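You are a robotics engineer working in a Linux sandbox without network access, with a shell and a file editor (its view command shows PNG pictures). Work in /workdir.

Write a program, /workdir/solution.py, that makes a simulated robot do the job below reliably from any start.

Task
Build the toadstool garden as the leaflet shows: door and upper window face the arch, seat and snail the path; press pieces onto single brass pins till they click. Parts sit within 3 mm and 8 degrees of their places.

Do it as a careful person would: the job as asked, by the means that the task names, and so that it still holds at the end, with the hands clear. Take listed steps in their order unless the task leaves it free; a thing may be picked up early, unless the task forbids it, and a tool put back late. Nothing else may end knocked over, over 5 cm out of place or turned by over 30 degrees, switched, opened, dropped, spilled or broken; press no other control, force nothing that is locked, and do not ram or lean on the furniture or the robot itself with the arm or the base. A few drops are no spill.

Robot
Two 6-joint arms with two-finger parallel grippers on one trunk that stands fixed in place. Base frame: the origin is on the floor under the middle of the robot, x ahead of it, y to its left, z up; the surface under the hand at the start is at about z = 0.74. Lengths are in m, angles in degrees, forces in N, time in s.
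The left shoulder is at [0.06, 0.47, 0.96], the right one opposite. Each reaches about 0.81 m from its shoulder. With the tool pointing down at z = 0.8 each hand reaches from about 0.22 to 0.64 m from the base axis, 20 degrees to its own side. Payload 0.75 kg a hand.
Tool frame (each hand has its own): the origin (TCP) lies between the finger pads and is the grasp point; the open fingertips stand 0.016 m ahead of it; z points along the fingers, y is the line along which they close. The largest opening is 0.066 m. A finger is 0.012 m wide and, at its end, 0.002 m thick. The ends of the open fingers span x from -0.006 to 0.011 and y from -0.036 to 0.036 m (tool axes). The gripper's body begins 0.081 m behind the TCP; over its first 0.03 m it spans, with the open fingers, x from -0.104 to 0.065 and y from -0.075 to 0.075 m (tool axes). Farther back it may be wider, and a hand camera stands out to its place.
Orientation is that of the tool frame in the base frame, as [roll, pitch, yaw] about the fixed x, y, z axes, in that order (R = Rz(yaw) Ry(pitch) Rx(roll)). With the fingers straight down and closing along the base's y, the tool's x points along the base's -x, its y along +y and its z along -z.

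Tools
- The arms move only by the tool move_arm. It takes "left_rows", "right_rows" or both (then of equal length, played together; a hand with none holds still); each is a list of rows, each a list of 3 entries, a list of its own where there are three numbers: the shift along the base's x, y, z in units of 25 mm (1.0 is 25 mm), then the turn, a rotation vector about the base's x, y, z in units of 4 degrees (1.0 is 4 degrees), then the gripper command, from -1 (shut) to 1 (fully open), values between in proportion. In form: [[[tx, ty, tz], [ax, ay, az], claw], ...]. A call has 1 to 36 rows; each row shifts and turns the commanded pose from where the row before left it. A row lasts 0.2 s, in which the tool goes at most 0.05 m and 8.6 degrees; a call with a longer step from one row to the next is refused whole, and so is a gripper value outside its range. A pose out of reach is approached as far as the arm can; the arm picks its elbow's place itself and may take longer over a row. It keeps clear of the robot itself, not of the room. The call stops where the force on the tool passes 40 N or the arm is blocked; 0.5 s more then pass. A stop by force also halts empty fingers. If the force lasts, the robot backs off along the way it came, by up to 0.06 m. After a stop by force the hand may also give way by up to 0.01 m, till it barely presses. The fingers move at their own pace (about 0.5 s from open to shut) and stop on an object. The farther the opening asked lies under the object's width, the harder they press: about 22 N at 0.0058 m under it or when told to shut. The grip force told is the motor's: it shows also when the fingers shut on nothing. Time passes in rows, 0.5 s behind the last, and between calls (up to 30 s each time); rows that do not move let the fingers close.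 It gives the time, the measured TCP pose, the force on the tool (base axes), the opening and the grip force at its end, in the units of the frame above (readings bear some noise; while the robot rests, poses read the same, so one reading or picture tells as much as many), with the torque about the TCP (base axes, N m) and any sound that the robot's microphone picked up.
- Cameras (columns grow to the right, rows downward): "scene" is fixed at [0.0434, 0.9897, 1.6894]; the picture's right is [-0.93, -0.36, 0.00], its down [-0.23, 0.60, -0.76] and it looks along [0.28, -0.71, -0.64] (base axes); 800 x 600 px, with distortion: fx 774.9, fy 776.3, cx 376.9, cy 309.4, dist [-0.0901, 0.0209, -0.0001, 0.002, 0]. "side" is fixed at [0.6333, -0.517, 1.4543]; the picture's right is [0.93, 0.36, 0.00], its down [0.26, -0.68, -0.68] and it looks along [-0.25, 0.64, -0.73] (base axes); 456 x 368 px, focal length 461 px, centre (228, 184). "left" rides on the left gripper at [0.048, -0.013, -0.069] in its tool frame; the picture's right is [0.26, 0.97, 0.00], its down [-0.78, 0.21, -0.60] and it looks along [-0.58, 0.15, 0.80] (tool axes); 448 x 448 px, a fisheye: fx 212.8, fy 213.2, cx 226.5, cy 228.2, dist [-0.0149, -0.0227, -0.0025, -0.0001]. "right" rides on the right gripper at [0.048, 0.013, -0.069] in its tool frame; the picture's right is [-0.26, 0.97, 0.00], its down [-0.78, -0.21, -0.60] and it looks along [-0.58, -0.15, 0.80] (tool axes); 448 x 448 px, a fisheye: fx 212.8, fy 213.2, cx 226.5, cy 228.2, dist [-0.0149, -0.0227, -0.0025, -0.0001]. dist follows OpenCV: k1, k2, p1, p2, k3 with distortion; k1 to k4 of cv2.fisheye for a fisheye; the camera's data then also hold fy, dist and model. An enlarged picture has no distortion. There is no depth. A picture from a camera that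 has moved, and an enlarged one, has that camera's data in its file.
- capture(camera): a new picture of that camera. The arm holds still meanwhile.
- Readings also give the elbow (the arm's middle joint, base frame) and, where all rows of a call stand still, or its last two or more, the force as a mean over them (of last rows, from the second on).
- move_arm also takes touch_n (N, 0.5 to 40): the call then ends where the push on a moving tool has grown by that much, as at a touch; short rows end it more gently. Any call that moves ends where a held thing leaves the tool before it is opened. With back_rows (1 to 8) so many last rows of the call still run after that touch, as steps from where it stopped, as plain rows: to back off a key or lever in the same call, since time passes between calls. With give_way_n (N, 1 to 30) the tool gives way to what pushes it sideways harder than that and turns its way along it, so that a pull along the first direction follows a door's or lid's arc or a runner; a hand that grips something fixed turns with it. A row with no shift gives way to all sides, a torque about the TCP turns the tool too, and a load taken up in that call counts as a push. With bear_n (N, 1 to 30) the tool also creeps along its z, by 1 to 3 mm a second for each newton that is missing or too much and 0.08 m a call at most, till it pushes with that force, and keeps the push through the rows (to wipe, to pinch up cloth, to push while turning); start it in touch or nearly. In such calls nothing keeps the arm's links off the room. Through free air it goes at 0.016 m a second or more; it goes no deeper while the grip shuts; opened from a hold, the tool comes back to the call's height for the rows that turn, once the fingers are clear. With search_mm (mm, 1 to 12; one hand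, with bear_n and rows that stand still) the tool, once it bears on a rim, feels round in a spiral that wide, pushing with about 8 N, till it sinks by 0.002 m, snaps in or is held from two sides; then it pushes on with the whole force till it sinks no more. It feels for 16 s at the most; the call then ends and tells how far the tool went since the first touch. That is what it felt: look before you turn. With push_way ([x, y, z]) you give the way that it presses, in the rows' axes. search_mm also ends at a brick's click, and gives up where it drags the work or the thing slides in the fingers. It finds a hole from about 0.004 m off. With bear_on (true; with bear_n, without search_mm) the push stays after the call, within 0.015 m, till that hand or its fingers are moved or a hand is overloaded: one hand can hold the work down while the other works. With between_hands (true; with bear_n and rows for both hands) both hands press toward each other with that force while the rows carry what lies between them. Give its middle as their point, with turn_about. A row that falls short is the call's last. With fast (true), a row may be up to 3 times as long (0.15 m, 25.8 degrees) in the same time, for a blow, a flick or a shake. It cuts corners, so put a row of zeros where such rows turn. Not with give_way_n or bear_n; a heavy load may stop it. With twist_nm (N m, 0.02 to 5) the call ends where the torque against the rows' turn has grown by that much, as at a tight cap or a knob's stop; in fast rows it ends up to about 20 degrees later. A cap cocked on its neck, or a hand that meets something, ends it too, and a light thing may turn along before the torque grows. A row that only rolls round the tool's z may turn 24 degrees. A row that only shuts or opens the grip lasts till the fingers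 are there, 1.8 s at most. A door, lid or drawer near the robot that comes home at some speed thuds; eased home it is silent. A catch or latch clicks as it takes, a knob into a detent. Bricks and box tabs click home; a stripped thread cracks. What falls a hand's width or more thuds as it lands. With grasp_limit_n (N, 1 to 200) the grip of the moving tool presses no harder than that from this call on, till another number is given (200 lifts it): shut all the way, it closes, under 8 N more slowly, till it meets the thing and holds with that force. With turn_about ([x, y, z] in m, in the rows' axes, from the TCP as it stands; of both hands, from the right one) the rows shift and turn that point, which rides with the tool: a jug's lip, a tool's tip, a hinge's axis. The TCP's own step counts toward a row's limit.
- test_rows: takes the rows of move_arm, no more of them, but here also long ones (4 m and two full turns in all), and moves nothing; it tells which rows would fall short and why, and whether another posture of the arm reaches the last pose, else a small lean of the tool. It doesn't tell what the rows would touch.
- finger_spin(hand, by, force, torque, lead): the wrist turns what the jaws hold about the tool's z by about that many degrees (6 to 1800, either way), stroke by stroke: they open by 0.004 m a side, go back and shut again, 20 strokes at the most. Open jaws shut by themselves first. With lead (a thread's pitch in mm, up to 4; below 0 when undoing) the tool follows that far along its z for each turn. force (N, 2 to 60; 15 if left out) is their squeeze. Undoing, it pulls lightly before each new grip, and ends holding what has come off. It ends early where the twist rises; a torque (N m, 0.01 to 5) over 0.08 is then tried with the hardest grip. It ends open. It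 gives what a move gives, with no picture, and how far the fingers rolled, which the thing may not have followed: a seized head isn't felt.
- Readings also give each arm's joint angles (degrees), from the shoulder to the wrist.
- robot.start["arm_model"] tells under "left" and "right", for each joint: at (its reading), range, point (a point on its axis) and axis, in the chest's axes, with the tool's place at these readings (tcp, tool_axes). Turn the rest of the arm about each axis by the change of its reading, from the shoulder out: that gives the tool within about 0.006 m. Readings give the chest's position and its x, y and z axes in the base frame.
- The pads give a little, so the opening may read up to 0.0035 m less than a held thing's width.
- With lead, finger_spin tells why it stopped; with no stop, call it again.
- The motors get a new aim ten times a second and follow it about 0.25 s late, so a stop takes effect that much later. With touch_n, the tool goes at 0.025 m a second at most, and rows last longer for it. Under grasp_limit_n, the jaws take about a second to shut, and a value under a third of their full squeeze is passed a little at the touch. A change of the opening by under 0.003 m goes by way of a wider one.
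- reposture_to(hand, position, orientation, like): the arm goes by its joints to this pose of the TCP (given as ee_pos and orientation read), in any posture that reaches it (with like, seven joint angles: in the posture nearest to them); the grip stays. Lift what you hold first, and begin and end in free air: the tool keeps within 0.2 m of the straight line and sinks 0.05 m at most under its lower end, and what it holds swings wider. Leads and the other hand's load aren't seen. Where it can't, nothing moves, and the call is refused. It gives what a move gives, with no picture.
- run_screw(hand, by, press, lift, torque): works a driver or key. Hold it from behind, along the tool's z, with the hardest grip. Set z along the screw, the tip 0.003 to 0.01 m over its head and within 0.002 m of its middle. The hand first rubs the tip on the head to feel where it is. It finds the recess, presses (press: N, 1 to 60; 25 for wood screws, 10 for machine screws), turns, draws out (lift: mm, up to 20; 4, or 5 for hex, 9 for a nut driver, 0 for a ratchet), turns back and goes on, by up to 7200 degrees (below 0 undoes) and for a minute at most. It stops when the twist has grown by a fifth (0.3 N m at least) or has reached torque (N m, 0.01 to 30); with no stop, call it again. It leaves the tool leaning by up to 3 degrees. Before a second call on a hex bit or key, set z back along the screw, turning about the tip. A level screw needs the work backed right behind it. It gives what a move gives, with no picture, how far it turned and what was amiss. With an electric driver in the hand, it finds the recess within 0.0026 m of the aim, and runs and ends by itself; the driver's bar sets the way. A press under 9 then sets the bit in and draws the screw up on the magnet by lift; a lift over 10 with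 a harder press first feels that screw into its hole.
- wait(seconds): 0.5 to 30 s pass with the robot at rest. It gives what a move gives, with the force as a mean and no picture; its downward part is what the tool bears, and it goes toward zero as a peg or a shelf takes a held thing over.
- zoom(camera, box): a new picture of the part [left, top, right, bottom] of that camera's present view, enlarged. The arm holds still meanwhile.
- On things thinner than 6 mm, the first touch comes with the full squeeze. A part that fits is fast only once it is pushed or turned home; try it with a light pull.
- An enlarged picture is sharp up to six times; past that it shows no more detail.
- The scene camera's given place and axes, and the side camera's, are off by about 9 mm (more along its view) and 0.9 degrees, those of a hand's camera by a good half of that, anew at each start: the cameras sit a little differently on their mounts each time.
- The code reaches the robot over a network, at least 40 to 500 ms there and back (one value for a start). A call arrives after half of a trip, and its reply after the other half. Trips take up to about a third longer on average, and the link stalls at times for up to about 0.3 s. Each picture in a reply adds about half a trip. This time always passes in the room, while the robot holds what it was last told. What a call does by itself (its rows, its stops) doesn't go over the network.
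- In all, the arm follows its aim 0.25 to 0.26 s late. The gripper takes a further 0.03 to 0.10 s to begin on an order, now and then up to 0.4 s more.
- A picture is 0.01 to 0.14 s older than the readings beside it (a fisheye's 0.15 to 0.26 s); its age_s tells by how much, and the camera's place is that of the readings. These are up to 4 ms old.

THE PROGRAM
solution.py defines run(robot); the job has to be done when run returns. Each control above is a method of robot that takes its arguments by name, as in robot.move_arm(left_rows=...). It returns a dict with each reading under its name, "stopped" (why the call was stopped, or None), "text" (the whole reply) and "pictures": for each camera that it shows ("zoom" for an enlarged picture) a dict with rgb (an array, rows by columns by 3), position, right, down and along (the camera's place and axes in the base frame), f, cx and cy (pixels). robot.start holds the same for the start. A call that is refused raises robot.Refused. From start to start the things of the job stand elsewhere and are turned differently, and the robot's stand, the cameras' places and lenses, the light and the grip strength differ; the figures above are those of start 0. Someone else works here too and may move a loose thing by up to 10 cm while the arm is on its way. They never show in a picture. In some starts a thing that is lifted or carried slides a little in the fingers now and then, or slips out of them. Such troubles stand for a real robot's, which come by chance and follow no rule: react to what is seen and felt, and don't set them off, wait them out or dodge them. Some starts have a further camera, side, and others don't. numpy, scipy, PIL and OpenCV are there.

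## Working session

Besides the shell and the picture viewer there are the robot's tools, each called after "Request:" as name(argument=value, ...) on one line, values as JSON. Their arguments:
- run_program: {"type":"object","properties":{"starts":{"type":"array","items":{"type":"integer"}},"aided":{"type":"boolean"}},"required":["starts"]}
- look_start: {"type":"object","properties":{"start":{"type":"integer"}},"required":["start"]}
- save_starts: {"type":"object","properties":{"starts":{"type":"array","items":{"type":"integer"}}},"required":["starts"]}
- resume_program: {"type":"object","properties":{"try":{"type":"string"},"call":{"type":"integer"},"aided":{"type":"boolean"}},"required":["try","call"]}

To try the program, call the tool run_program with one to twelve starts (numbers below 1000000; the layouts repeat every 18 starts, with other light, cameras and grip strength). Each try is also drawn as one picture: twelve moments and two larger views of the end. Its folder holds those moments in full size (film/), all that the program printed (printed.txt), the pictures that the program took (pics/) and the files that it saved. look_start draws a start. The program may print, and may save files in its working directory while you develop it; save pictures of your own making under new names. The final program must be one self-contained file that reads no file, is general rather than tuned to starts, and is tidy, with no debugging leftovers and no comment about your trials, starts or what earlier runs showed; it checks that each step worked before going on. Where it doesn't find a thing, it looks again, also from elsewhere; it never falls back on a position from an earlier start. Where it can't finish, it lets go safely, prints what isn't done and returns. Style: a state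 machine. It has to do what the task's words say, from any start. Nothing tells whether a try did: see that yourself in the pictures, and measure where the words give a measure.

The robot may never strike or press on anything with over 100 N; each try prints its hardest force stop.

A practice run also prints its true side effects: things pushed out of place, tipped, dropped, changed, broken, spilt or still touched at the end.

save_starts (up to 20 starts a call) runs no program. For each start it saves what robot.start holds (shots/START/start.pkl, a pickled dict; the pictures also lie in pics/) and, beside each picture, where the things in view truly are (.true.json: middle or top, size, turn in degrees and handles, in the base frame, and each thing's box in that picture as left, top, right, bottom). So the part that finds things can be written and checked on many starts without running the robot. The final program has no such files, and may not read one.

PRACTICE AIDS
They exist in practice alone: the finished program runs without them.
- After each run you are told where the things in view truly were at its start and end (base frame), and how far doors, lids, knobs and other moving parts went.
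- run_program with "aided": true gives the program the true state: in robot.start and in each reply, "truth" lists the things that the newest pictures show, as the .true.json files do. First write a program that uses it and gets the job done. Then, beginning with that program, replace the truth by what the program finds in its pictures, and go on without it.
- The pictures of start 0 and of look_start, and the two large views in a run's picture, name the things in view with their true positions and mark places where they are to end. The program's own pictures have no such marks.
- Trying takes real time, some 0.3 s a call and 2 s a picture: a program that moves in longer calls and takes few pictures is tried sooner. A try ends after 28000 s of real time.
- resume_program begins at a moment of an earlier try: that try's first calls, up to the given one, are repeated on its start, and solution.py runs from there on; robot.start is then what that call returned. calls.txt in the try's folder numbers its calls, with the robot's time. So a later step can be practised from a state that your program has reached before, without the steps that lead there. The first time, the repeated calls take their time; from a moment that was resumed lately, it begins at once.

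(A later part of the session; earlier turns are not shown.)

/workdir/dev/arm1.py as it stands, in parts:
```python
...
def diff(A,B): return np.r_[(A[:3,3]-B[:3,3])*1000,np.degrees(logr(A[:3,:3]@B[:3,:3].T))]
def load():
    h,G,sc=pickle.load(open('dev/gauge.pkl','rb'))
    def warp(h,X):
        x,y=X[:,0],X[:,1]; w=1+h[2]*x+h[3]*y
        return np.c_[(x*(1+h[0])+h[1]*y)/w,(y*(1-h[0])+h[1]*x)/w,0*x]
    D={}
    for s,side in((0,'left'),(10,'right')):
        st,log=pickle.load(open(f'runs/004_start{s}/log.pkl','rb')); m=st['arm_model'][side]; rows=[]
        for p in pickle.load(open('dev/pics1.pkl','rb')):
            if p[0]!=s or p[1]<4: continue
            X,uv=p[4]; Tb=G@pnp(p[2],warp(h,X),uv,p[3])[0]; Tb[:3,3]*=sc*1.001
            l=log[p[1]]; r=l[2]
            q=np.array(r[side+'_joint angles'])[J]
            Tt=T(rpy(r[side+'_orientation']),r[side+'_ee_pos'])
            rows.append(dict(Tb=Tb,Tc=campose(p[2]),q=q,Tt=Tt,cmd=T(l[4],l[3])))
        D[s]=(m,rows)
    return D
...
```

```bash
cd /workdir; mkdir -p src
cat > src/b_geometry.py <<'E'
# ---------------------------------------------------------------- geometry

def rot(vector):
    return cv2.Rodrigues(np.asarray(vector, float))[0]


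def rot_log(matrix):
    return Rotation.from_matrix(matrix).as_rotvec()


def pose(position=(0, 0, 0), turn=None):
    matrix = np.eye(4)
    matrix[:3, 3] = position
    if turn is not None:
        matrix[:3, :3] = turn
    return matrix


def upright(x, y, z, yaw=0.0):
    return pose((x, y, z), rot((0, 0, yaw)))


def inv(matrix):
    return pose(-matrix[:3, :3].T @ matrix[:3, 3], matrix[:3, :3].T)


def apply(matrix, points):
    return np.asarray(points, float) @ matrix[:3, :3].T + matrix[:3, 3]


def nudged(matrix, step):
    """The pose shifted by step[:3] and turned about its own origin by step[3:]."""
    return pose(matrix[:3, 3] + step[:3], rot(step[3:]) @ matrix[:3, :3])


def raised(matrix, height):
    return pose(matrix[:3, 3] + (0, 0, height), matrix[:3, :3])


def gap(start, end):
    """The step that nudges one pose into another."""
    return np.r_[end[:3, 3] - start[:3, 3], rot_log(end[:3, :3] @ start[:3, :3].T)]


def yaw_of(matrix):
    return math.atan2(matrix[1, 0] - matrix[0, 1], matrix[0, 0] + matrix[1, 1])


def lean_of(matrix):
    return math.acos(np.clip(matrix[2, 2], -1, 1))


def wrap(angle, period=2 * math.pi):
    return (angle + period / 2) % period - period / 2


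def hand_axes(heading, tilt):
    """Tool axes with the fingers leaning towards the heading and the camera trailing."""
    return rot((0, 0, heading)) @ rot((0, math.pi - tilt, 0))


E
cat > dev/e_kin.py <<'E'
class Kin:
    def __init__(self, robot, side):
        self.robot, self.side = robot, side
        model = robot.start["arm_model"][side]
        points = np.array(model["point"])
        self.shoulder = points[1] + (0, 0, round(robot.start["chest position"][2], 3))
        self.upper, self.fore = norm(points[3] - points[1]), norm(points[5] - points[3])
        self.hand = norm(model["tcp"] - points[5])
        s = 1 if side == "right" else -1
        self.signs = np.array([s, 1, 1, s, 1, s])
        self.crook = math.atan2(norm((points[3] - points[1])[:2]), (points[3] - points[1])[2]) - model["at"][1] * DEG
    def frames(self, q):
        waist = rot((0, 0, q[0]))
        elbow = self.shoulder + waist @ (math.sin(q[1] + self.crook), 0, math.cos(q[1] + self.crook)) * self.upper
        fore = waist @ rot((0, q[1] + q[2] - math.pi / 2, 0)) @ rot((q[3], 0, 0))
        wrist = elbow + fore[:, 0] * self.fore
        hand = fore @ rot((0, q[4], 0)) @ rot((q[5], 0, 0)) @ rot((0, math.pi / 2, 0))
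        axes = np.array([(0, 0, 1), waist[:, 1], waist[:, 1], fore[:, 0], fore[:, 1], hand[:, 2]])
        return pose(wrist + hand[:, 2] * self.hand, hand), axes, np.array([self.shoulder, self.shoulder, elbow, wrist, wrist, wrist])
    def forward(self, q): return self.frames(q)[0]
    def jacobian(self, q):
        tool, axes, points = self.frames(q)
        return np.c_[np.cross(axes, tool[:3, 3] - points), axes].T
    def inverse(self, tool):
        x, y, z = tool[:3, 3] - tool[:3, 2] * self.hand - self.shoulder
        out = math.hypot(x, y)
        cosine = (out * out + z * z - self.upper ** 2 - self.fore ** 2) / (2 * self.upper * self.fore)
        if cosine > 1: return None
        bend = math.acos(cosine)
        q0 = math.atan2(y, x)
        q1 = math.atan2(out, z) - math.atan2(self.fore * math.sin(bend), self.upper + self.fore * cosine) - self.crook
        q2 = bend + self.crook
        m = (rot((0, 0, q0)) @ rot((0, q1 + q2 - math.pi / 2, 0))).T @ tool[:3, :3] @ rot((0, -math.pi / 2, 0))
        return np.array([q0, q1, q2, math.atan2(m[1, 0], -m[2, 0]), math.acos(np.clip(m[0, 0], -1, 1)), math.atan2(m[0, 1], m[0, 2])])
    def read(self, r):
        return pose(r[self.side + '_ee_pos'], Rotation.from_euler('xyz', r[self.side + '_orientation'], degrees=True).as_matrix())
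    def angles(self, r): return np.delete(r[self.side + '_joint angles'], 2) * DEG * self.signs
E
cat > dev/head.py <<'E'
import math, pickle, time
import cv2
import numpy as np
from numpy.linalg import norm
from scipy.spatial.transform import Rotation
DEG = math.pi / 180
E
cat dev/head.py src/b_geometry.py dev/e_kin.py > dev/k2.py; cat dev/k2.py > solution.py; cat >> solution.py <<'E'
def run(robot):
    t0=time.time(); rng=np.random.default_rng(1)
    K={s:Kin(robot,s) for s in ('left','right')}; aim={}; log=[]
    def rep(s,T):
        r=robot.reposture_to(hand=s,position=list(map(float,T[:3,3])),orientation=list(map(float,Rotation.from_matrix(T[:3,:3]).as_euler('xyz',degrees=True)))); aim[s]=T
        log.append(('rep',dict(aim),r,0)); return r
    def go(tg,hold=0,tag='go',**kw):
        d={s:gap(aim[s],T) for s,T in tg.items()}
        n=int(max(max(1,np.ceil(norm(g[:3])/0.03),np.ceil(norm(g[3:])/7/DEG)) for g in d.values()))
        rows={s+'_rows':[[list(map(float,g[:3]/n/0.025)),list(map(float,g[3:]/n/4/DEG)),1]]*n+[[[0,0,0],[0,0,0],1]]*hold for s,g in d.items()}
        r=robot.move_arm(**rows,**kw); aim.update(tg); log.append((tag,dict(aim),r,hold)); return r
    def P(s,reach,az,tilt,roll,z):
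        g=1 if s=='right' else -1
        R=hand_axes(g*az*DEG,tilt*DEG)@rot((0,0,g*roll*DEG)); w=K[s].shoulder+[reach*math.cos(az*DEG),g*reach*math.sin(az*DEG),z]
        return pose(w+R[:,2]*0.2,R)
    for s in K: rep(s,P(s,0.35,20,0,0,0.15))
    for post in [(0.40,20,0,0,0.13),(0.52,15,15,40,0.1),(0.57,25,30,0,0.08),(0.585,28,10,-40,0.09)]:
        go({s:P(s,*post) for s in K})
        q0={s:K[s].inverse(aim[s]) for s in K}
        for i in range(24):
            tg={}
            for s in K: tg[s]=K[s].forward(q0[s]+rng.normal(size=6)*DEG*np.array([.6,1,1,.7,.7,.8]))
            go(tg,hold=2*(i%2),tag='step')
            if i%8==7: log.append(('wait',dict(aim),robot.wait(seconds=3),0))
    pickle.dump((robot.start['arm_model'],robot.start['chest position'],log),open('log.pkl','wb'))
    print(round(t0),round(time.time()-t0))
E
```

```text
(no output)
```

Request:
run_program(starts=[18,19,20,21,22,23])

```text
start 18: the program ran to its end; ended at 175 s after 114 calls; force stops 0; side effects: none; picture: runs/005_start18/film.png
truly, at the start (base frame, m): garden base middle [0.483, 0.11, 0.753], turned -89.0 degrees; picket fence middle [0.615, 0.215, 0.755], turned -56.0 degrees; picket fence middle [0.584, -0.132, 0.755], turned 158.0 degrees; picket fence middle [0.453, -0.077, 0.755], turned 178.0 degrees; picket fence middle [0.448, -0.121, 0.755], turned -8.0 degrees; rose arch middle [0.514, -0.063, 0.768], turned -60.0 degrees; blue garden seat middle [0.572, -0.052, 0.755], turned 84.0 degrees; orange snail middle [0.338, 0.153, 0.756], turned 91.0 degrees; battery tea light middle [0.309, 0.095, 0.757], turned -41.0 degrees; lower cottage storey middle [0.397, 0.291, 0.763], turned 96.0 degrees; upper cottage storey middle [0.486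, 0.342, 0.767], turned -116.0 degrees; red cottage roof middle [0.608, 0.333, 0.771], turned 93.0 degrees; stone well middle [0.646, -0.138, 0.75], turned -21.0 degrees; tiny yellow toadstool middle [0.359, 0.001, 0.758], turned -83.0 degrees; tiny purple toadstool middle [0.3, -0.093, 0.758], turned -153.0 degrees; tiny orange toadstool middle [0.309, 0.033, 0.758], turned 163.0 degrees
truly, at the end (base frame, m): garden base middle [0.483, 0.11, 0.753], turned -89.0 degrees; picket fence middle [0.615, 0.215, 0.755], turned -56.0 degrees; picket fence middle [0.584, -0.132, 0.755], turned 158.0 degrees; picket fence middle [0.453, -0.077, 0.755], turned 178.0 degrees; picket fence middle [0.448, -0.121, 0.755], turned -8.0 degrees; rose arch middle [0.514, -0.063, 0.768], turned -60.0 degrees; blue garden seat middle [0.572, -0.052, 0.755], turned 84.0 degrees; orange snail middle [0.338, 0.153, 0.756], turned 91.0 degrees; battery tea light middle [0.309, 0.095, 0.757], turned -41.0 degrees; lower cottage storey middle [0.397, 0.291, 0.763], turned 96.0 degrees; upper cottage storey middle [0.486, 0.342, 0.767], turned -116.0 degrees; red cottage roof middle [0.608, 0.333, 0.771], turned 93.0 degrees; stone well middle [0.646, -0.138, 0.75], turned -21.0 degrees; tiny yellow toadstool middle [0.359, 0.001, 0.758], turned -83.0 degrees; tiny purple toadstool middle [0.3, -0.093, 0.758], turned -153.0 degrees; tiny orange toadstool middle [0.309, 0.033, 0.758], turned 163.0 degrees
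1798007493 83

start 19: the program ran to its end; ended at 176 s after 114 calls; force stops 0; side effects: none; picture: runs/005_start19/film.png
truly, at the start (base frame, m): garden base middle [0.482, 0.062, 0.753], turned -90.0 degrees; picket fence middle [0.612, -0.186, 0.755], turned 32.0 degrees; picket fence middle [0.368, -0.159, 0.755], turned 65.0 degrees; picket fence middle [0.321, 0.099, 0.755], turned 147.0 degrees; picket fence middle [0.491, -0.184, 0.755], turned -113.0 degrees; rose arch middle [0.522, -0.113, 0.768], turned -78.0 degrees; blue garden seat middle [0.636, -0.059, 0.755], turned 136.0 degrees; orange snail middle [0.626, -0.006, 0.756], turned 87.0 degrees; battery tea light middle [0.282, 0.33, 0.757], turned 86.0 degrees; lower cottage storey middle [0.351, 0.264, 0.763], turned 9.0 degrees; upper cottage storey middle [0.468, 0.259, 0.767], turned -89.0 degrees; red cottage roof middle [0.595, 0.271, 0.771], turned -101.0 degrees; stone well middle [0.294, -0.187, 0.75], turned 145.0 degrees; tiny yellow toadstool middle [0.423, -0.139, 0.758], turned -74.0 degrees; tiny purple toadstool middle [0.337, -0.013, 0.758], turned 152.0 degrees; tiny orange toadstool middle [0.36, -0.084, 0.758], turned -124.0 degrees
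truly, at the end (base frame, m): garden base middle [0.482, 0.062, 0.753], turned -90.0 degrees; picket fence middle [0.612, -0.186, 0.755], turned 32.0 degrees; picket fence middle [0.368, -0.159, 0.755], turned 65.0 degrees; picket fence middle [0.321, 0.099, 0.755], turned 147.0 degrees; picket fence middle [0.491, -0.184, 0.755], turned -113.0 degrees; rose arch middle [0.522, -0.113, 0.768], turned -78.0 degrees; blue garden seat middle [0.636, -0.059, 0.755], turned 136.0 degrees; orange snail middle [0.626, -0.006, 0.756], turned 87.0 degrees; battery tea light middle [0.282, 0.33, 0.757], turned 86.0 degrees; lower cottage storey middle [0.351, 0.264, 0.763], turned 9.0 degrees; upper cottage storey middle [0.468, 0.259, 0.767], turned -89.0 degrees; red cottage roof middle [0.595, 0.271, 0.771], turned -101.0 degrees; stone well middle [0.294, -0.187, 0.75], turned 145.0 degrees; tiny yellow toadstool middle [0.423, -0.139, 0.758], turned -74.0 degrees; tiny purple toadstool middle [0.337, -0.013, 0.758], turned 152.0 degrees; tiny orange toadstool middle [0.36, -0.084, 0.758], turned -124.0 degrees
1798007478 94

start 20: the program ran to its end; ended at 163 s after 114 calls; force stops 0; side effects: none; picture: runs/005_start20/film.png
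truly, at the start (base frame, m): garden base middle [0.487, 0.069, 0.753], turned -87.0 degrees; picket fence middle [0.611, -0.115, 0.755], turned 32.0 degrees; picket fence middle [0.692, -0.187, 0.755], turned -119.0 degrees; picket fence middle [0.418, -0.118, 0.755], turned 102.0 degrees; picket fence middle [0.509, -0.144, 0.755], turned 151.0 degrees; rose arch middle [0.62, -0.004, 0.768], turned -72.0 degrees; blue garden seat middle [0.602, -0.175, 0.755], turned -98.0 degrees; orange snail middle [0.27, 0.028, 0.756], turned -107.0 degrees; battery tea light middle [0.321, -0.079, 0.757], turned 168.0 degrees; lower cottage storey middle [0.404, 0.257, 0.763], turned -78.0 degrees; upper cottage storey middle [0.485, 0.292, 0.767], turned -110.0 degrees; red cottage roof middle [0.582, 0.262, 0.771], turned -90.0 degrees; stone well middle [0.429, -0.211, 0.75], turned -57.0 degrees; tiny yellow toadstool middle [0.344, 0.134, 0.758], turned 47.0 degrees; tiny purple toadstool middle [0.494, -0.196, 0.758], turned -137.0 degrees; tiny orange toadstool middle [0.347, -0.004, 0.758], turned 41.0 degrees
truly, at the end (base frame, m): garden base middle [0.487, 0.069, 0.753], turned -87.0 degrees; picket fence middle [0.611, -0.115, 0.755], turned 32.0 degrees; picket fence middle [0.692, -0.187, 0.755], turned -119.0 degrees; picket fence middle [0.418, -0.118, 0.755], turned 102.0 degrees; picket fence middle [0.509, -0.144, 0.755], turned 151.0 degrees; rose arch middle [0.62, -0.004, 0.768], turned -72.0 degrees; blue garden seat middle [0.602, -0.175, 0.755], turned -98.0 degrees; orange snail middle [0.27, 0.028, 0.756], turned -107.0 degrees; battery tea light middle [0.321, -0.079, 0.757], turned 168.0 degrees; lower cottage storey middle [0.404,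 0.257, 0.763], turned -78.0 degrees; upper cottage storey middle [0.485, 0.292, 0.767], turned -110.0 degrees; red cottage roof middle [0.582, 0.262, 0.771], turned -90.0 degrees; stone well middle [0.429, -0.211, 0.75], turned -57.0 degrees; tiny yellow toadstool middle [0.344, 0.134, 0.758], turned 47.0 degrees; tiny purple toadstool middle [0.494, -0.196, 0.758], turned -137.0 degrees; tiny orange toadstool middle [0.347, -0.004, 0.758], turned 41.0 degrees
1798007491 82

start 21: the program ran to its end; ended at 167 s after 114 calls; force stops 0; side effects: none; picture: runs/005_start21/film.png
truly, at the start (base frame, m): garden base middle [0.458, 0.012, 0.753], turned -86.0 degrees; picket fence middle [0.587, -0.269, 0.755], turned 100.0 degrees; picket fence middle [0.602, 0.121, 0.755], turned 141.0 degrees; picket fence middle [0.313, -0.248, 0.755], turned -156.0 degrees; picket fence middle [0.318, -0.087, 0.755], turned -3.0 degrees; rose arch middle [0.601, -0.041, 0.768], turned -72.0 degrees; blue garden seat middle [0.331, -0.145, 0.755], turned 89.0 degrees; orange snail middle [0.629, -0.127, 0.756], turned -64.0 degrees; battery tea light middle [0.326, 0.19, 0.757], turned -97.0 degrees; lower cottage storey middle [0.402, 0.21, 0.763], turned -63.0 degrees; upper cottage storey middle [0.487, 0.228, 0.767], turned -114.0 degrees; red cottage roof middle [0.593, 0.248, 0.771], turned -87.0 degrees; stone well middle [0.624, -0.188, 0.75], turned -104.0 degrees; tiny yellow toadstool middle [0.388, -0.204, 0.758], turned 133.0 degrees; tiny purple toadstool middle [0.315, -0.199, 0.758], turned 122.0 degrees; tiny orange toadstool middle [0.458, -0.198, 0.758], turned -121.0 degrees
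truly, at the end (base frame, m): garden base middle [0.458, 0.012, 0.753], turned -86.0 degrees; picket fence middle [0.587, -0.269, 0.755], turned 100.0 degrees; picket fence middle [0.602, 0.121, 0.755], turned 141.0 degrees; picket fence middle [0.313, -0.248, 0.755], turned -156.0 degrees; picket fence middle [0.318, -0.087, 0.755], turned -3.0 degrees; rose arch middle [0.601, -0.041, 0.768], turned -72.0 degrees; blue garden seat middle [0.331, -0.145, 0.755], turned 89.0 degrees; orange snail middle [0.629, -0.127, 0.756], turned -64.0 degrees; battery tea light middle [0.326, 0.19, 0.757], turned -97.0 degrees; lower cottage storey middle [0.402, 0.21, 0.763], turned -63.0 degrees; upper cottage storey middle [0.487, 0.228, 0.767], turned -114.0 degrees; red cottage roof middle [0.593, 0.248, 0.771], turned -87.0 degrees; stone well middle [0.624, -0.188, 0.75], turned -104.0 degrees; tiny yellow toadstool middle [0.388, -0.204, 0.758], turned 133.0 degrees; tiny purple toadstool middle [0.315, -0.199, 0.758], turned 122.0 degrees; tiny orange toadstool middle [0.458, -0.198, 0.758], turned -121.0 degrees
1798007477 87

start 22: the program ran to its end; ended at 153 s after 114 calls; force stops 0; side effects: none; picture: runs/005_start22/film.png
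truly, at the start (base frame, m): garden base middle [0.476, 0.07, 0.753], turned 89.0 degrees; picket fence middle [0.632, -0.169, 0.755], turned 120.0 degrees; picket fence middle [0.547, -0.189, 0.755], turned -136.0 degrees; picket fence middle [0.631, 0.144, 0.755], turned 12.0 degrees; picket fence middle [0.371, -0.105, 0.755], turned -93.0 degrees; rose arch middle [0.503, -0.121, 0.768], turned -113.0 degrees; blue garden seat middle [0.405, -0.182, 0.755], turned 36.0 degrees; orange snail middle [0.657, -0.077, 0.756], turned 75.0 degrees; battery tea light middle [0.272, 0.097, 0.757], turned -102.0 degrees; lower cottage storey middle [0.406, 0.245, 0.763], turned -80.0 degrees; upper cottage storey middle [0.498, 0.301, 0.767], turned -131.0 degrees; red cottage roof middle [0.618, 0.28, 0.771], turned -73.0 degrees; stone well middle [0.434, -0.133, 0.75], turned -102.0 degrees; tiny yellow toadstool middle [0.352, 0.058, 0.758], turned -104.0 degrees; tiny purple toadstool middle [0.297, -0.146, 0.758], turned -131.0 degrees; tiny orange toadstool middle [0.3, 0.191, 0.758], turned -56.0 degrees
truly, at the end (base frame, m): garden base middle [0.476, 0.07, 0.753], turned 89.0 degrees; picket fence middle [0.632, -0.169, 0.755], turned 120.0 degrees; picket fence middle [0.547, -0.189, 0.755], turned -136.0 degrees; picket fence middle [0.631, 0.144, 0.755], turned 12.0 degrees; picket fence middle [0.371, -0.105, 0.755], turned -93.0 degrees; rose arch middle [0.503, -0.121, 0.768], turned -113.0 degrees; blue garden seat middle [0.405, -0.182, 0.755], turned 36.0 degrees; orange snail middle [0.657, -0.077, 0.756], turned 75.0 degrees; battery tea light middle [0.272, 0.097, 0.757], turned -102.0 degrees; lower cottage storey middle [0.406, 0.245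, 0.763], turned -80.0 degrees; upper cottage storey middle [0.498, 0.301, 0.767], turned -131.0 degrees; red cottage roof middle [0.618, 0.28, 0.771], turned -73.0 degrees; stone well middle [0.434, -0.133, 0.75], turned -102.0 degrees; tiny yellow toadstool middle [0.352, 0.058, 0.758], turned -104.0 degrees; tiny purple toadstool middle [0.297, -0.146, 0.758], turned -131.0 degrees; tiny orange toadstool middle [0.3, 0.191, 0.758], turned -56.0 degrees
1798007478 78

start 23: the program ran to its end; ended at 152 s after 114 calls; force stops 0; side effects: none; picture: runs/005_start23/film.png
truly, at the start (base frame, m): garden base middle [0.487, -0.077, 0.753], turned -178.0 degrees; picket fence middle [0.709, -0.314, 0.755], turned -129.0 degrees; picket fence middle [0.656, -0.23, 0.755], turned 94.0 degrees; picket fence middle [0.426, -0.268, 0.755], turned 76.0 degrees; picket fence middle [0.479, -0.243, 0.755], turned -115.0 degrees; rose arch middle [0.597, -0.28, 0.768], turned -84.0 degrees; blue garden seat middle [0.49, -0.341, 0.755], turned -51.0 degrees; orange snail middle [0.574, -0.218, 0.756], turned -92.0 degrees; battery tea light middle [0.318, 0.142, 0.757], turned -91.0 degrees; lower cottage storey middle [0.394, 0.066, 0.763], turned -76.0 degrees; upper cottage storey middle [0.425, 0.158, 0.767], turned -101.0 degrees; red cottage roof middle [0.618, 0.077, 0.771], turned -92.0 degrees; stone well middle [0.283, -0.262, 0.75], turned -46.0 degrees; tiny yellow toadstool middle [0.288, -0.315, 0.758], turned 20.0 degrees; tiny purple toadstool middle [0.337, -0.356, 0.758], turned -176.0 degrees; tiny orange toadstool middle [0.574, -0.338, 0.758], turned 130.0 degrees
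truly, at the end (base frame, m): garden base middle [0.487, -0.077, 0.753], turned -178.0 degrees; picket fence middle [0.709, -0.314, 0.755], turned -129.0 degrees; picket fence middle [0.656, -0.23, 0.755], turned 94.0 degrees; picket fence middle [0.426, -0.268, 0.755], turned 76.0 degrees; picket fence middle [0.479, -0.243, 0.755], turned -115.0 degrees; rose arch middle [0.597, -0.28, 0.768], turned -84.0 degrees; blue garden seat middle [0.49, -0.341, 0.755], turned -51.0 degrees; orange snail middle [0.574, -0.218, 0.756], turned -92.0 degrees; battery tea light middle [0.318, 0.142, 0.757], turned -91.0 degrees; lower cottage storey middle [0.394, 0.066, 0.763], turned -76.0 degrees; upper cottage storey middle [0.425, 0.158, 0.767], turned -101.0 degrees; red cottage roof middle [0.618, 0.077, 0.771], turned -92.0 degrees; stone well middle [0.283, -0.262, 0.75], turned -46.0 degrees; tiny yellow toadstool middle [0.288, -0.315, 0.758], turned 20.0 degrees; tiny purple toadstool middle [0.337, -0.356, 0.758], turned -176.0 degrees; tiny orange toadstool middle [0.574, -0.338, 0.758], turned 130.0 degrees
1798007477 82
```

```bash
cd /workdir
cat > dev/fric.py <<'E'
import sys; sys.path.insert(0,'dev')
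from k2 import *
import types
np.set_printoptions(precision=2,suppress=True,linewidth=170)
def load(s):
    m,ch,log=pickle.load(open(f'runs/005_start{s}/log.pkl','rb'))
    rb=types.SimpleNamespace(start={'arm_model':m,'chest position':ch}); out={}
    for side in ('left','right'):
        K=Kin(rb,side); rows=[]
        for tag,aim,r,hold in log[2:]:
            q=K.inverse(K.read(r)); qa=K.angles(r); c=K.inverse(aim[side])
            tau=K.jacobian(q).T@np.r_[r[side+'_ft_force'],r[side+'_ft_torque']]
            rows.append((tag,hold,q/DEG,qa/DEG,c/DEG,tau))
        out[side]=rows
    return out,K
if __name__=='__main__':
  img=np.full((6*200,12*150,3),255,np.uint8)
  for i,s in enumerate(range(18,24)):
    D,K=load(s)
    for k,side in enumerate(D):
        rows=D[side]; q=np.array([r[2] for r in rows]); qa=np.array([r[3] for r in rows]); c=np.array([r[4] for r in rows]); tau=np.array([r[5] for r in rows])
        if i==0: print('q-qa',(q-qa).mean(0),(q-qa).std(0),K.upper,K.fore,K.hand,K.crook/DEG)
        q=(q+qa)/2
        st=np.array([r[0]=='step' for r in rows]); dq=np.r_[np.zeros((1,6)),np.diff(q,axis=0)]; e=q-c; hold=np.array([r[1] for r in rows])
        o=[]
        for h in (0,2):
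            W=[];B=[];Sd=[]
            for j in range(6):
                m=st&(np.abs(dq[:,j])>0.3)&(hold==h); A=np.c_[np.ones(m.sum()),-np.sign(dq[m,j])]
                x=np.linalg.lstsq(A,e[m,j],rcond=None)[0]; B.append(x[0]); W.append(x[1]); Sd.append((e[m,j]-A@x).std())
            o.append((np.array(B),np.array(W),np.array(Sd)))
        kp=np.array([np.polyfit(e[:,j],tau[:,j],1)[0] for j in range(6)])
        print(s,side[0],'b',o[1][0],'w',o[0][1],o[1][1],'sd',o[1][2],'kp',kp)
        if i<2:
          for j in range(6):
            x0=(i*2+k)*450; y0=j*200
            cv2.line(img,(x0,y0+100),(x0+440,y0+100),(200,200,200)); cv2.line(img,(x0+225,y0),(x0+225,y0+195),(200,200,200))
            for n,r in enumerate(rows):
                if r[0]=='go': continue
                cv2.circle(img,(int(x0+225+dq[n,j]*70),int(y0+100-e[n,j]*70)),3,[(255,0,0),(0,160,0),(0,0,255),(0,0,0)][n//28],-1 if r[0]=='step' else 1)
  cv2.imwrite('dev/v.png',img)
E
python dev/fric.py
```

```text
q-qa [ 0.   -0.03  0.06  0.   -0.06 -0.05] [0.04 0.05 0.08 0.05 0.07 0.06] 0.305813407161949 0.29999746665597027 0.19975132039613655 11.23598721331124
18 l b [-0.04  1.    0.75  0.01  0.11 -0.09] w [ 0.19  0.59  0.19  0.18 -0.01  0.28] [0.18 0.85 0.2  0.05 0.14 0.3 ] sd [0.13 0.25 0.52 0.12 0.27 0.2 ] kp [0.59 0.64 0.46 0.13 1.5  0.14]
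q-qa [-0.   -0.02  0.03 -0.   -0.05  0.04] [0.03 0.05 0.09 0.06 0.08 0.06] 0.305813407161949 0.29999746665597027 0.19975132039613655 11.23598721331124
18 r b [-0.05  1.17  0.79 -0.   -0.03 -0.04] w [ 0.28  0.64 -0.03  0.12 -0.05  0.26] [0.24 0.7  0.21 0.08 0.05 0.25] sd [0.11 0.32 0.59 0.16 0.36 0.17] kp [0.69 0.72 0.48 0.14 1.2  0.17]
19 l b [-0.    1.22  0.86  0.04 -0.01  0.02] w [0.29 0.78 0.26 0.12 0.03 0.26] [0.28 0.82 0.17 0.06 0.02 0.24] sd [0.08 0.22 0.45 0.16 0.28 0.17] kp [0.61 0.42 1.62 0.11 1.49 0.15]
19 r b [-0.08  1.35  0.5   0.05  0.16 -0.04] w [0.31 0.84 0.37 0.16 0.03 0.3 ] [0.25 0.77 0.22 0.07 0.02 0.23] sd [0.07 0.26 0.39 0.11 0.22 0.15] kp [0.7  0.62 2.86 0.27 0.73 0.2 ]
20 l b [-0.05  1.03  0.93  0.02 -0.05 -0.05] w [0.2  0.75 0.14 0.07 0.02 0.28] [ 0.23  0.61  0.27  0.1  -0.01  0.17] sd [0.16 0.36 0.74 0.16 0.35 0.3 ] kp [0.51 0.61 0.68 0.09 1.65 0.16]
20 r b [-0.02  1.44  0.48  0.04  0.19 -0.  ] w [0.23 0.75 0.27 0.18 0.   0.29] [0.16 0.77 0.33 0.08 0.03 0.23] sd [0.15 0.32 0.35 0.14 0.24 0.24] kp [0.74 0.28 1.73 0.15 0.18 0.18]
21 l b [-0.07  1.12  0.92  0.06 -0.08 -0.02] w [0.29 0.77 0.36 0.12 0.04 0.16] [0.25 0.86 0.32 0.06 0.14 0.23] sd [0.07 0.26 0.62 0.15 0.3  0.18] kp [0.61 0.58 1.37 0.02 0.78 0.16]
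21 r b [-0.04  1.5   0.31 -0.03  0.24 -0.03] w [0.19 0.77 0.4  0.15 0.05 0.31] [0.18 0.76 0.31 0.14 0.01 0.24] sd [0.13 0.42 0.53 0.14 0.32 0.17] kp [0.65 0.59 1.52 0.21 1.32 0.21]
22 l b [-0.04  1.15  0.94  0.07 -0.04 -0.11] w [0.22 0.8  0.37 0.1  0.05 0.28] [0.25 0.86 0.36 0.1  0.02 0.21] sd [0.09 0.15 0.56 0.13 0.37 0.17] kp [0.66 0.47 1.86 0.06 1.67 0.18]
22 r b [-0.04  1.35  0.49 -0.05  0.15  0.03] w [0.17 0.79 0.33 0.14 0.09 0.28] [0.14 0.77 0.28 0.06 0.08 0.32] sd [0.1  0.27 0.31 0.14 0.24 0.21] kp [ 0.89  0.54  2.02  0.15 -0.25  0.19]
23 l b [-0.06  1.18  0.97  0.01  0.01  0.01] w [0.27 0.71 0.16 0.19 0.04 0.33] [ 0.27  0.66  0.32  0.11 -0.02  0.27] sd [0.11 0.28 0.64 0.19 0.28 0.2 ] kp [0.62 0.36 1.14 0.11 1.64 0.17]
23 r b [-0.05  1.32  0.48  0.01  0.07  0.08] w [0.3  0.75 0.29 0.15 0.03 0.23] [0.22 0.46 0.04 0.05 0.05 0.18] sd [0.12 0.51 0.72 0.15 0.4  0.16] kp [0.47 0.73 0.47 0.19 1.01 0.18]
```

View /workdir/dev/v.png

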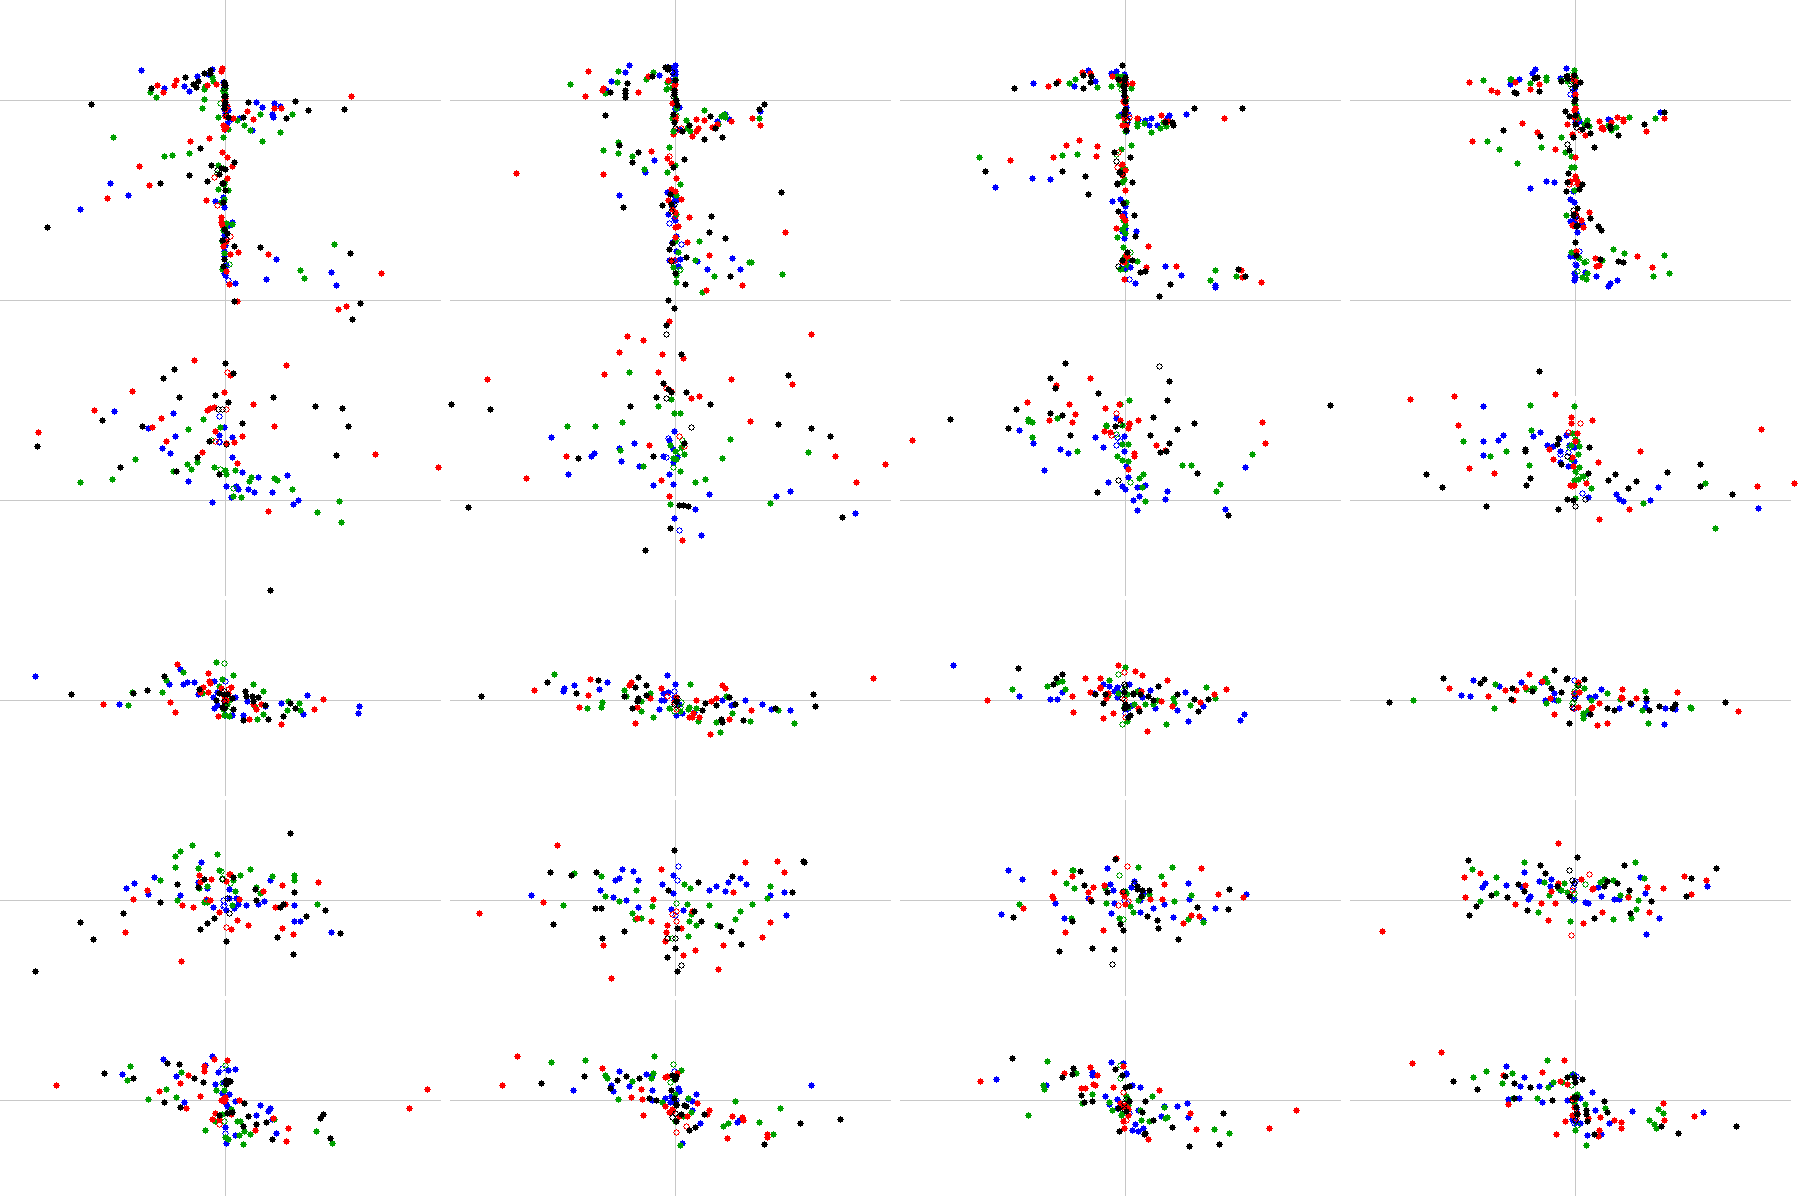

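```bash
cd /workdir; cat > dev/fric2.py <<'E'
import sys; sys.path.insert(0,'dev')
from fric import *
D,K=load(19)
rows=D['left']
for n in list(range(56,76)):
    r=rows[n]; p=rows[n-1]
    print(r[0],r[1],'dc',r[4]-p[4],'dq',r[2]-p[2],'e',r[2]-r[4],'tau',r[5])
for s in (19,21):
  D,K=load(s); rows=D['left']
  for b in range(4):
    rr=rows[b*28:b*28+28]
    e=np.array([r[2]-r[4] for r in rr]); tau=np.array([r[5] for r in rr])
    A=np.c_[e[:,[1,2,4]],np.ones(len(e))]; x=np.linalg.lstsq(A,tau[:,[1,2,4]],rcond=None)[0]
    print(x.T.tolist().__repr__()[:0],x.T.ravel(),(tau[:,[1,2,4]]-A@x).std(0))
E
python dev/fric2.py
```

```text
go 0 dc [ -9.68  13.59 -21.64  -1.25  -6.99  41.51] dq [ -9.49  13.73 -22.03  -0.8   -6.71  40.62] e [ 0.21  0.54  1.05  0.11 -0.09 -0.42] tau [ 0.41  1.1   3.17  0.03  2.4  -0.08]
step 0 dc [-1.09 -1.25 -0.13  0.22  0.48 -0.27] dq [-1.09 -0.07 -0.1   0.26  0.47  0.02] e [ 0.21  1.72  1.08  0.15 -0.1  -0.12] tau [0.31 2.29 2.16 0.1  1.04 0.05]
step 2 dc [ 0.45  1.34 -2.95 -0.47 -0.72 -0.87] dq [-0.02  0.36 -3.53 -0.08 -0.04 -0.64] e [-0.26  0.74  0.5   0.54  0.58  0.1 ] tau [0.23 0.89 2.96 0.17 2.4  0.11]
step 0 dc [0.12 0.61 4.98 0.52 0.45 2.63] dq [ 0.05  0.33  4.95 -0.22 -0.08  2.11] e [-0.34  0.45  0.47 -0.2   0.05 -0.41] tau [-0.49 -1.72 -1.24 -0.16 -0.44 -0.08]
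step 2 dc [ 0.52 -2.11 -1.77  0.35 -0.39 -0.9 ] dq [ 0.55 -0.38 -1.06  0.53 -0.27 -0.05] e [-0.31  2.19  1.18 -0.02  0.16  0.44] tau [0.52 2.19 0.93 0.13 0.01 0.03]
step 0 dc [-0.51  1.88 -0.45  1.29  1.46 -0.76] dq [ 0.05 -0.02 -0.26  1.41  1.37 -0.82] e [0.25 0.28 1.37 0.1  0.07 0.37] tau [0.8  1.96 3.73 0.16 2.61 0.04]
step 2 dc [ 0.22 -0.83  0.98 -1.81 -1.01  0.65] dq [-0.05  0.01  0.4  -1.92 -1.08  0.  ] e [-0.02  1.12  0.79 -0.01 -0.   -0.27] tau [ 0.29 -1.03 -2.14  0.04 -1.49 -0.06]
step 0 dc [-0.04  1.38 -0.49 -0.52 -1.03 -0.9 ] dq [ 0.01  0.77 -0.28 -0.31 -0.69 -0.5 ] e [0.03 0.51 1.   0.2  0.34 0.13] tau [ 0.55 -0.02  1.4   0.17  1.34  0.08]
step 2 dc [ 0.19 -3.15  0.01 -0.1  -0.71  0.5 ] dq [ 0.01 -1.67  0.01  0.09 -1.04  0.05] e [-0.15  1.99  1.    0.39  0.   -0.33] tau [-0.05  0.73 -1.67 -0.03 -1.73 -0.04]
wait 0 dc [0. 0. 0. 0. 0. 0.] dq [ 0.02 -0.13  0.12 -0.01 -0.1   0.03] e [-0.12  1.86  1.12  0.37 -0.09 -0.3 ] tau [ 0.51  0.09 -1.84  0.05 -1.66 -0.02]
step 0 dc [-0.11  0.66  0.6   0.72  1.09  0.61] dq [-0.   -0.06  0.17  0.6   0.89  0.38] e [-0.02  1.14  0.7   0.25 -0.3  -0.53] tau [-0.06 -0.45 -1.74 -0.04 -1.46 -0.04]
step 2 dc [ 0.4   2.89 -1.61 -0.53  0.96 -2.89] dq [ 0.16  2.   -0.6  -0.71  0.87 -2.14] e [-0.26  0.25  1.71  0.07 -0.38  0.22] tau [0.47 0.88 3.03 0.16 2.41 0.08]
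step 0 dc [-0.59 -2.8  -0.87 -0.05 -0.97  1.69] dq [-0.02 -1.03 -0.95  0.2  -0.4   1.04] e [ 0.31  2.02  1.63  0.33  0.2  -0.44] tau [ 0.09  1.75  0.32 -0.02 -0.34 -0.04]
step 2 dc [-0.95  3.39  0.59  1.56  1.48  0.72] dq [-1.01  1.66  0.12  1.37  1.02  0.88] e [ 0.25  0.28  1.16  0.13 -0.26 -0.28] tau [ 0.15 -0.53  0.92 -0.07  1.03 -0.09]
step 0 dc [ 1.96 -0.29  0.71 -0.45 -1.65 -0.93] dq [ 1.44  0.03  0.01 -0.39 -1.03 -0.53] e [-0.26  0.6   0.45  0.19  0.36  0.13] tau [ 0.18 -2.2  -1.67  0.09 -0.63  0.08]
step 2 dc [-0.41 -2.31 -0.76 -0.42  0.74 -0.17] dq [ 0.1  -0.61 -0.13 -0.49  0.64 -0.12] e [0.25 2.3  1.09 0.12 0.26 0.18] tau [ 0.04  2.78  1.16  0.1  -0.06  0.08]
step 0 dc [ 0.41  1.14  2.33 -0.22 -1.1   0.58] dq [ 0.   -0.13  2.02 -0.27 -1.49 -0.01] e [-0.16  1.02  0.77  0.07 -0.13 -0.41] tau [ 0.19 -1.01 -1.98  0.07 -1.38 -0.02]
step 2 dc [-0.46 -2.03 -1.05  0.04  0.52 -0.04] dq [ 0.01 -0.88 -0.7  -0.32  1.07  0.48] e [ 0.3   2.17  1.12 -0.29  0.42  0.11] tau [-0.43  2.51  1.32 -0.08  0.19 -0.01]
wait 0 dc [0. 0. 0. 0. 0. 0.] dq [-0.03 -0.09 -0.17  0.02  0.06 -0.04] e [ 0.27  2.08  0.95 -0.26  0.49  0.07] tau [ 0.17  2.18  0.92 -0.   -0.05 -0.06]
step 0 dc [-0.72 -0.34  0.78  0.53 -0.14 -0.85] dq [-0.61 -0.42  0.65  0.33 -0.63 -0.48] e [ 0.38  2.    0.82 -0.46 -0.    0.43] tau [-0.16 -0.11 -2.92  0.02 -2.55  0.07]
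 [ 0.99  1.68  0.88 -1.45 -0.66  3.51  2.77 -0.92 -0.9   1.63  1.55  0.02] [0.2  0.32 0.19]
 [ 0.77  1.77  2.04 -1.85 -1.34  2.63  4.38 -0.32 -1.33  1.46  2.66  0.39] [0.37 0.43 0.23]
 [ 0.61  2.96  2.37 -3.33 -1.46  4.52  4.88 -2.78 -1.56  2.91  3.49 -1.18] [0.72 1.16 0.78]
 [ 0.18  2.78  4.39 -1.98 -1.53  3.18  6.53 -0.36 -1.92  2.15  5.11  0.73] [0.6  0.93 0.74]
 [ 1.02  1.83  0.64 -1.44 -0.86  3.72  3.26 -0.47 -1.03  1.66  2.16  0.32] [0.29 0.86 0.46]
 [ 0.79  2.    1.55 -1.91 -1.37  2.94  3.84 -0.17 -1.36  1.6   2.51  0.56] [0.35 0.59 0.35]
 [ 1.05  2.62  2.67 -3.7  -0.77  3.61  5.69 -2.84 -1.13  2.23  4.14 -1.05] [0.69 1.15 0.76]
 [ 0.39  2.74  3.79 -2.43 -1.41  3.2   5.91 -0.76 -1.91  2.16  4.74  0.55] [0.83 1.3  1.05]
```

```bash
cd /workdir; cat dev/k2.py > solution.py; cat >> solution.py <<'E'
def run(robot):
    t0=time.time(); rng=np.random.default_rng(1)
    K={s:Kin(robot,s) for s in ('left','right')}; aim={}; log=[]
    def rep(s,T):
        r=robot.reposture_to(hand=s,position=list(map(float,T[:3,3])),orientation=list(map(float,Rotation.from_matrix(T[:3,:3]).as_euler('xyz',degrees=True)))); aim[s]=T
        log.append(('rep',dict(aim),r,0)); return r
    def play(paths,tag,info=0):
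        rows={}
        for s,path in paths.items():
            rows[s+'_rows']=[]
            for q in path:
                T=K[s].forward(q); g=gap(aim[s],T); aim[s]=T
                rows[s+'_rows'].append([list(map(float,g[:3]/0.025)),list(map(float,g[3:]/4/DEG)),1])
        r=robot.move_arm(**rows); log.append((tag,dict(aim),r,info)); return r
    def P(s,reach,az,tilt,roll,z):
        g=1 if s=='right' else -1
        R=hand_axes(g*az*DEG,tilt*DEG)@rot((0,0,g*roll*DEG)); w=K[s].shoulder+[reach*math.cos(az*DEG),g*reach*math.sin(az*DEG),z]
        return pose(w+R[:,2]*0.2,R)
    for s in K: rep(s,P(s,0.55,22,20,0,0.08))
    q0={s:K[s].inverse(aim[s]) for s in K}
    x=0
    sg=np.array([1,1,-1,1,1,1])
    for d,n in((1,20),(-1,30),(1,20)):
        for i in range(n):
            x+=d*0.1*DEG; play({s:[q0[s]+x*sg*[1,1.5,1,1,1,1]] for s in K},'ramp')
    w=np.array([.3,.85,.5,.25,.3,.35])*DEG
    for tag,amp in (('d1',[1.6,1.4,1.2,1.0,0.8,0.6,0]),('d2',[2.4,2.0,1.7,1.4,1.1,0.8,0.4,0]),('d3',[1.2]*6+[0.6,0])):
        for i in range(14):
            tg={s:q0[s]+rng.normal(size=6)*DEG*0.4 for s in K}
            play({s:[tg[s]+w*sg*a*(-1)**k for k,a in enumerate(amp)] for s in K},tag)
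    for tag,n in (('u2',2),('u6',6)):
        for i in range(12):
            tg={s:q0[s]+rng.normal(size=6)*DEG*0.4 for s in K}
            play({s:[tg[s]-sg*(w*2+0.5*DEG)]*2+[tg[s]-sg*(w*2+0.5*DEG)*(1-(k+1)/n) for k in range(n)] for s in K},tag)
    pickle.dump((robot.start['arm_model'],robot.start['chest position'],log),open('log.pkl','wb'))
E
cat > dev/fric3.py <<'E'
import sys,glob; sys.path.insert(0,'dev')
from k2 import *
import types
np.set_printoptions(precision=2,suppress=True,linewidth=170)
img=np.full((6*200,4*450,3),255,np.uint8); i=0
for f in sorted(glob.glob('runs/006*/log.pkl')):
    m,ch,log=pickle.load(open(f,'rb')); rb=types.SimpleNamespace(start={'arm_model':m,'chest position':ch})
    for side in ('left','right'):
        K=Kin(rb,side); L=log[2:]
        tag=np.array([l[0] for l in L]); q=np.array([(K.inverse(K.read(l[2]))+K.angles(l[2]))/2 for l in L]); c=np.array([K.inverse(l[1][side]) for l in L])
        d=np.array([gap(K.forward(a),K.forward(b)) for a,b in zip(c,q)]); e=(q-c)/DEG
        for t in ('d1','d2','d3','u2','u6'):
            m_=np.where(tag==t)[0][1:]; print(side[0],t,'mean',e[m_].mean(0),'sd',e[m_].std(0),'xyz',d[m_,:3].std(0)*1000)
        m_=tag=='ramp'
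        F=np.array([l[2][side+'_ft_force'] for l in L]); M=np.array([l[2][side+'_ft_torque'] for l in L])
        tau=np.array([np.r_[(K.jacobian(a)[:3].T@f)[:3],(K.jacobian(a)[3:].T@mm)[3:]] for a,f,mm in zip(q,F,M)])
        print('kp',np.array([np.polyfit(e[:,j],tau[:,j],1)[0] for j in range(6)]),np.array([np.corrcoef(e[:,j],tau[:,j])[0,1] for j in range(6)]))
        for j in range(6):
            pts=np.c_[i*450+10+np.arange(m_.sum())*6,j*200+100-(q[m_,j]-q[m_,j].mean())/DEG*55].astype(np.int32); cv2.polylines(img,[pts],0,(0,0,255))
            pts=np.c_[i*450+10+np.arange(m_.sum())*6,j*200+100-(c[m_,j]-q[m_,j].mean())/DEG*55].astype(np.int32); cv2.polylines(img,[pts],0,(0,0,0))
        i+=1
cv2.imwrite('dev/v.png',img)
E
```

```text
(no output)
```

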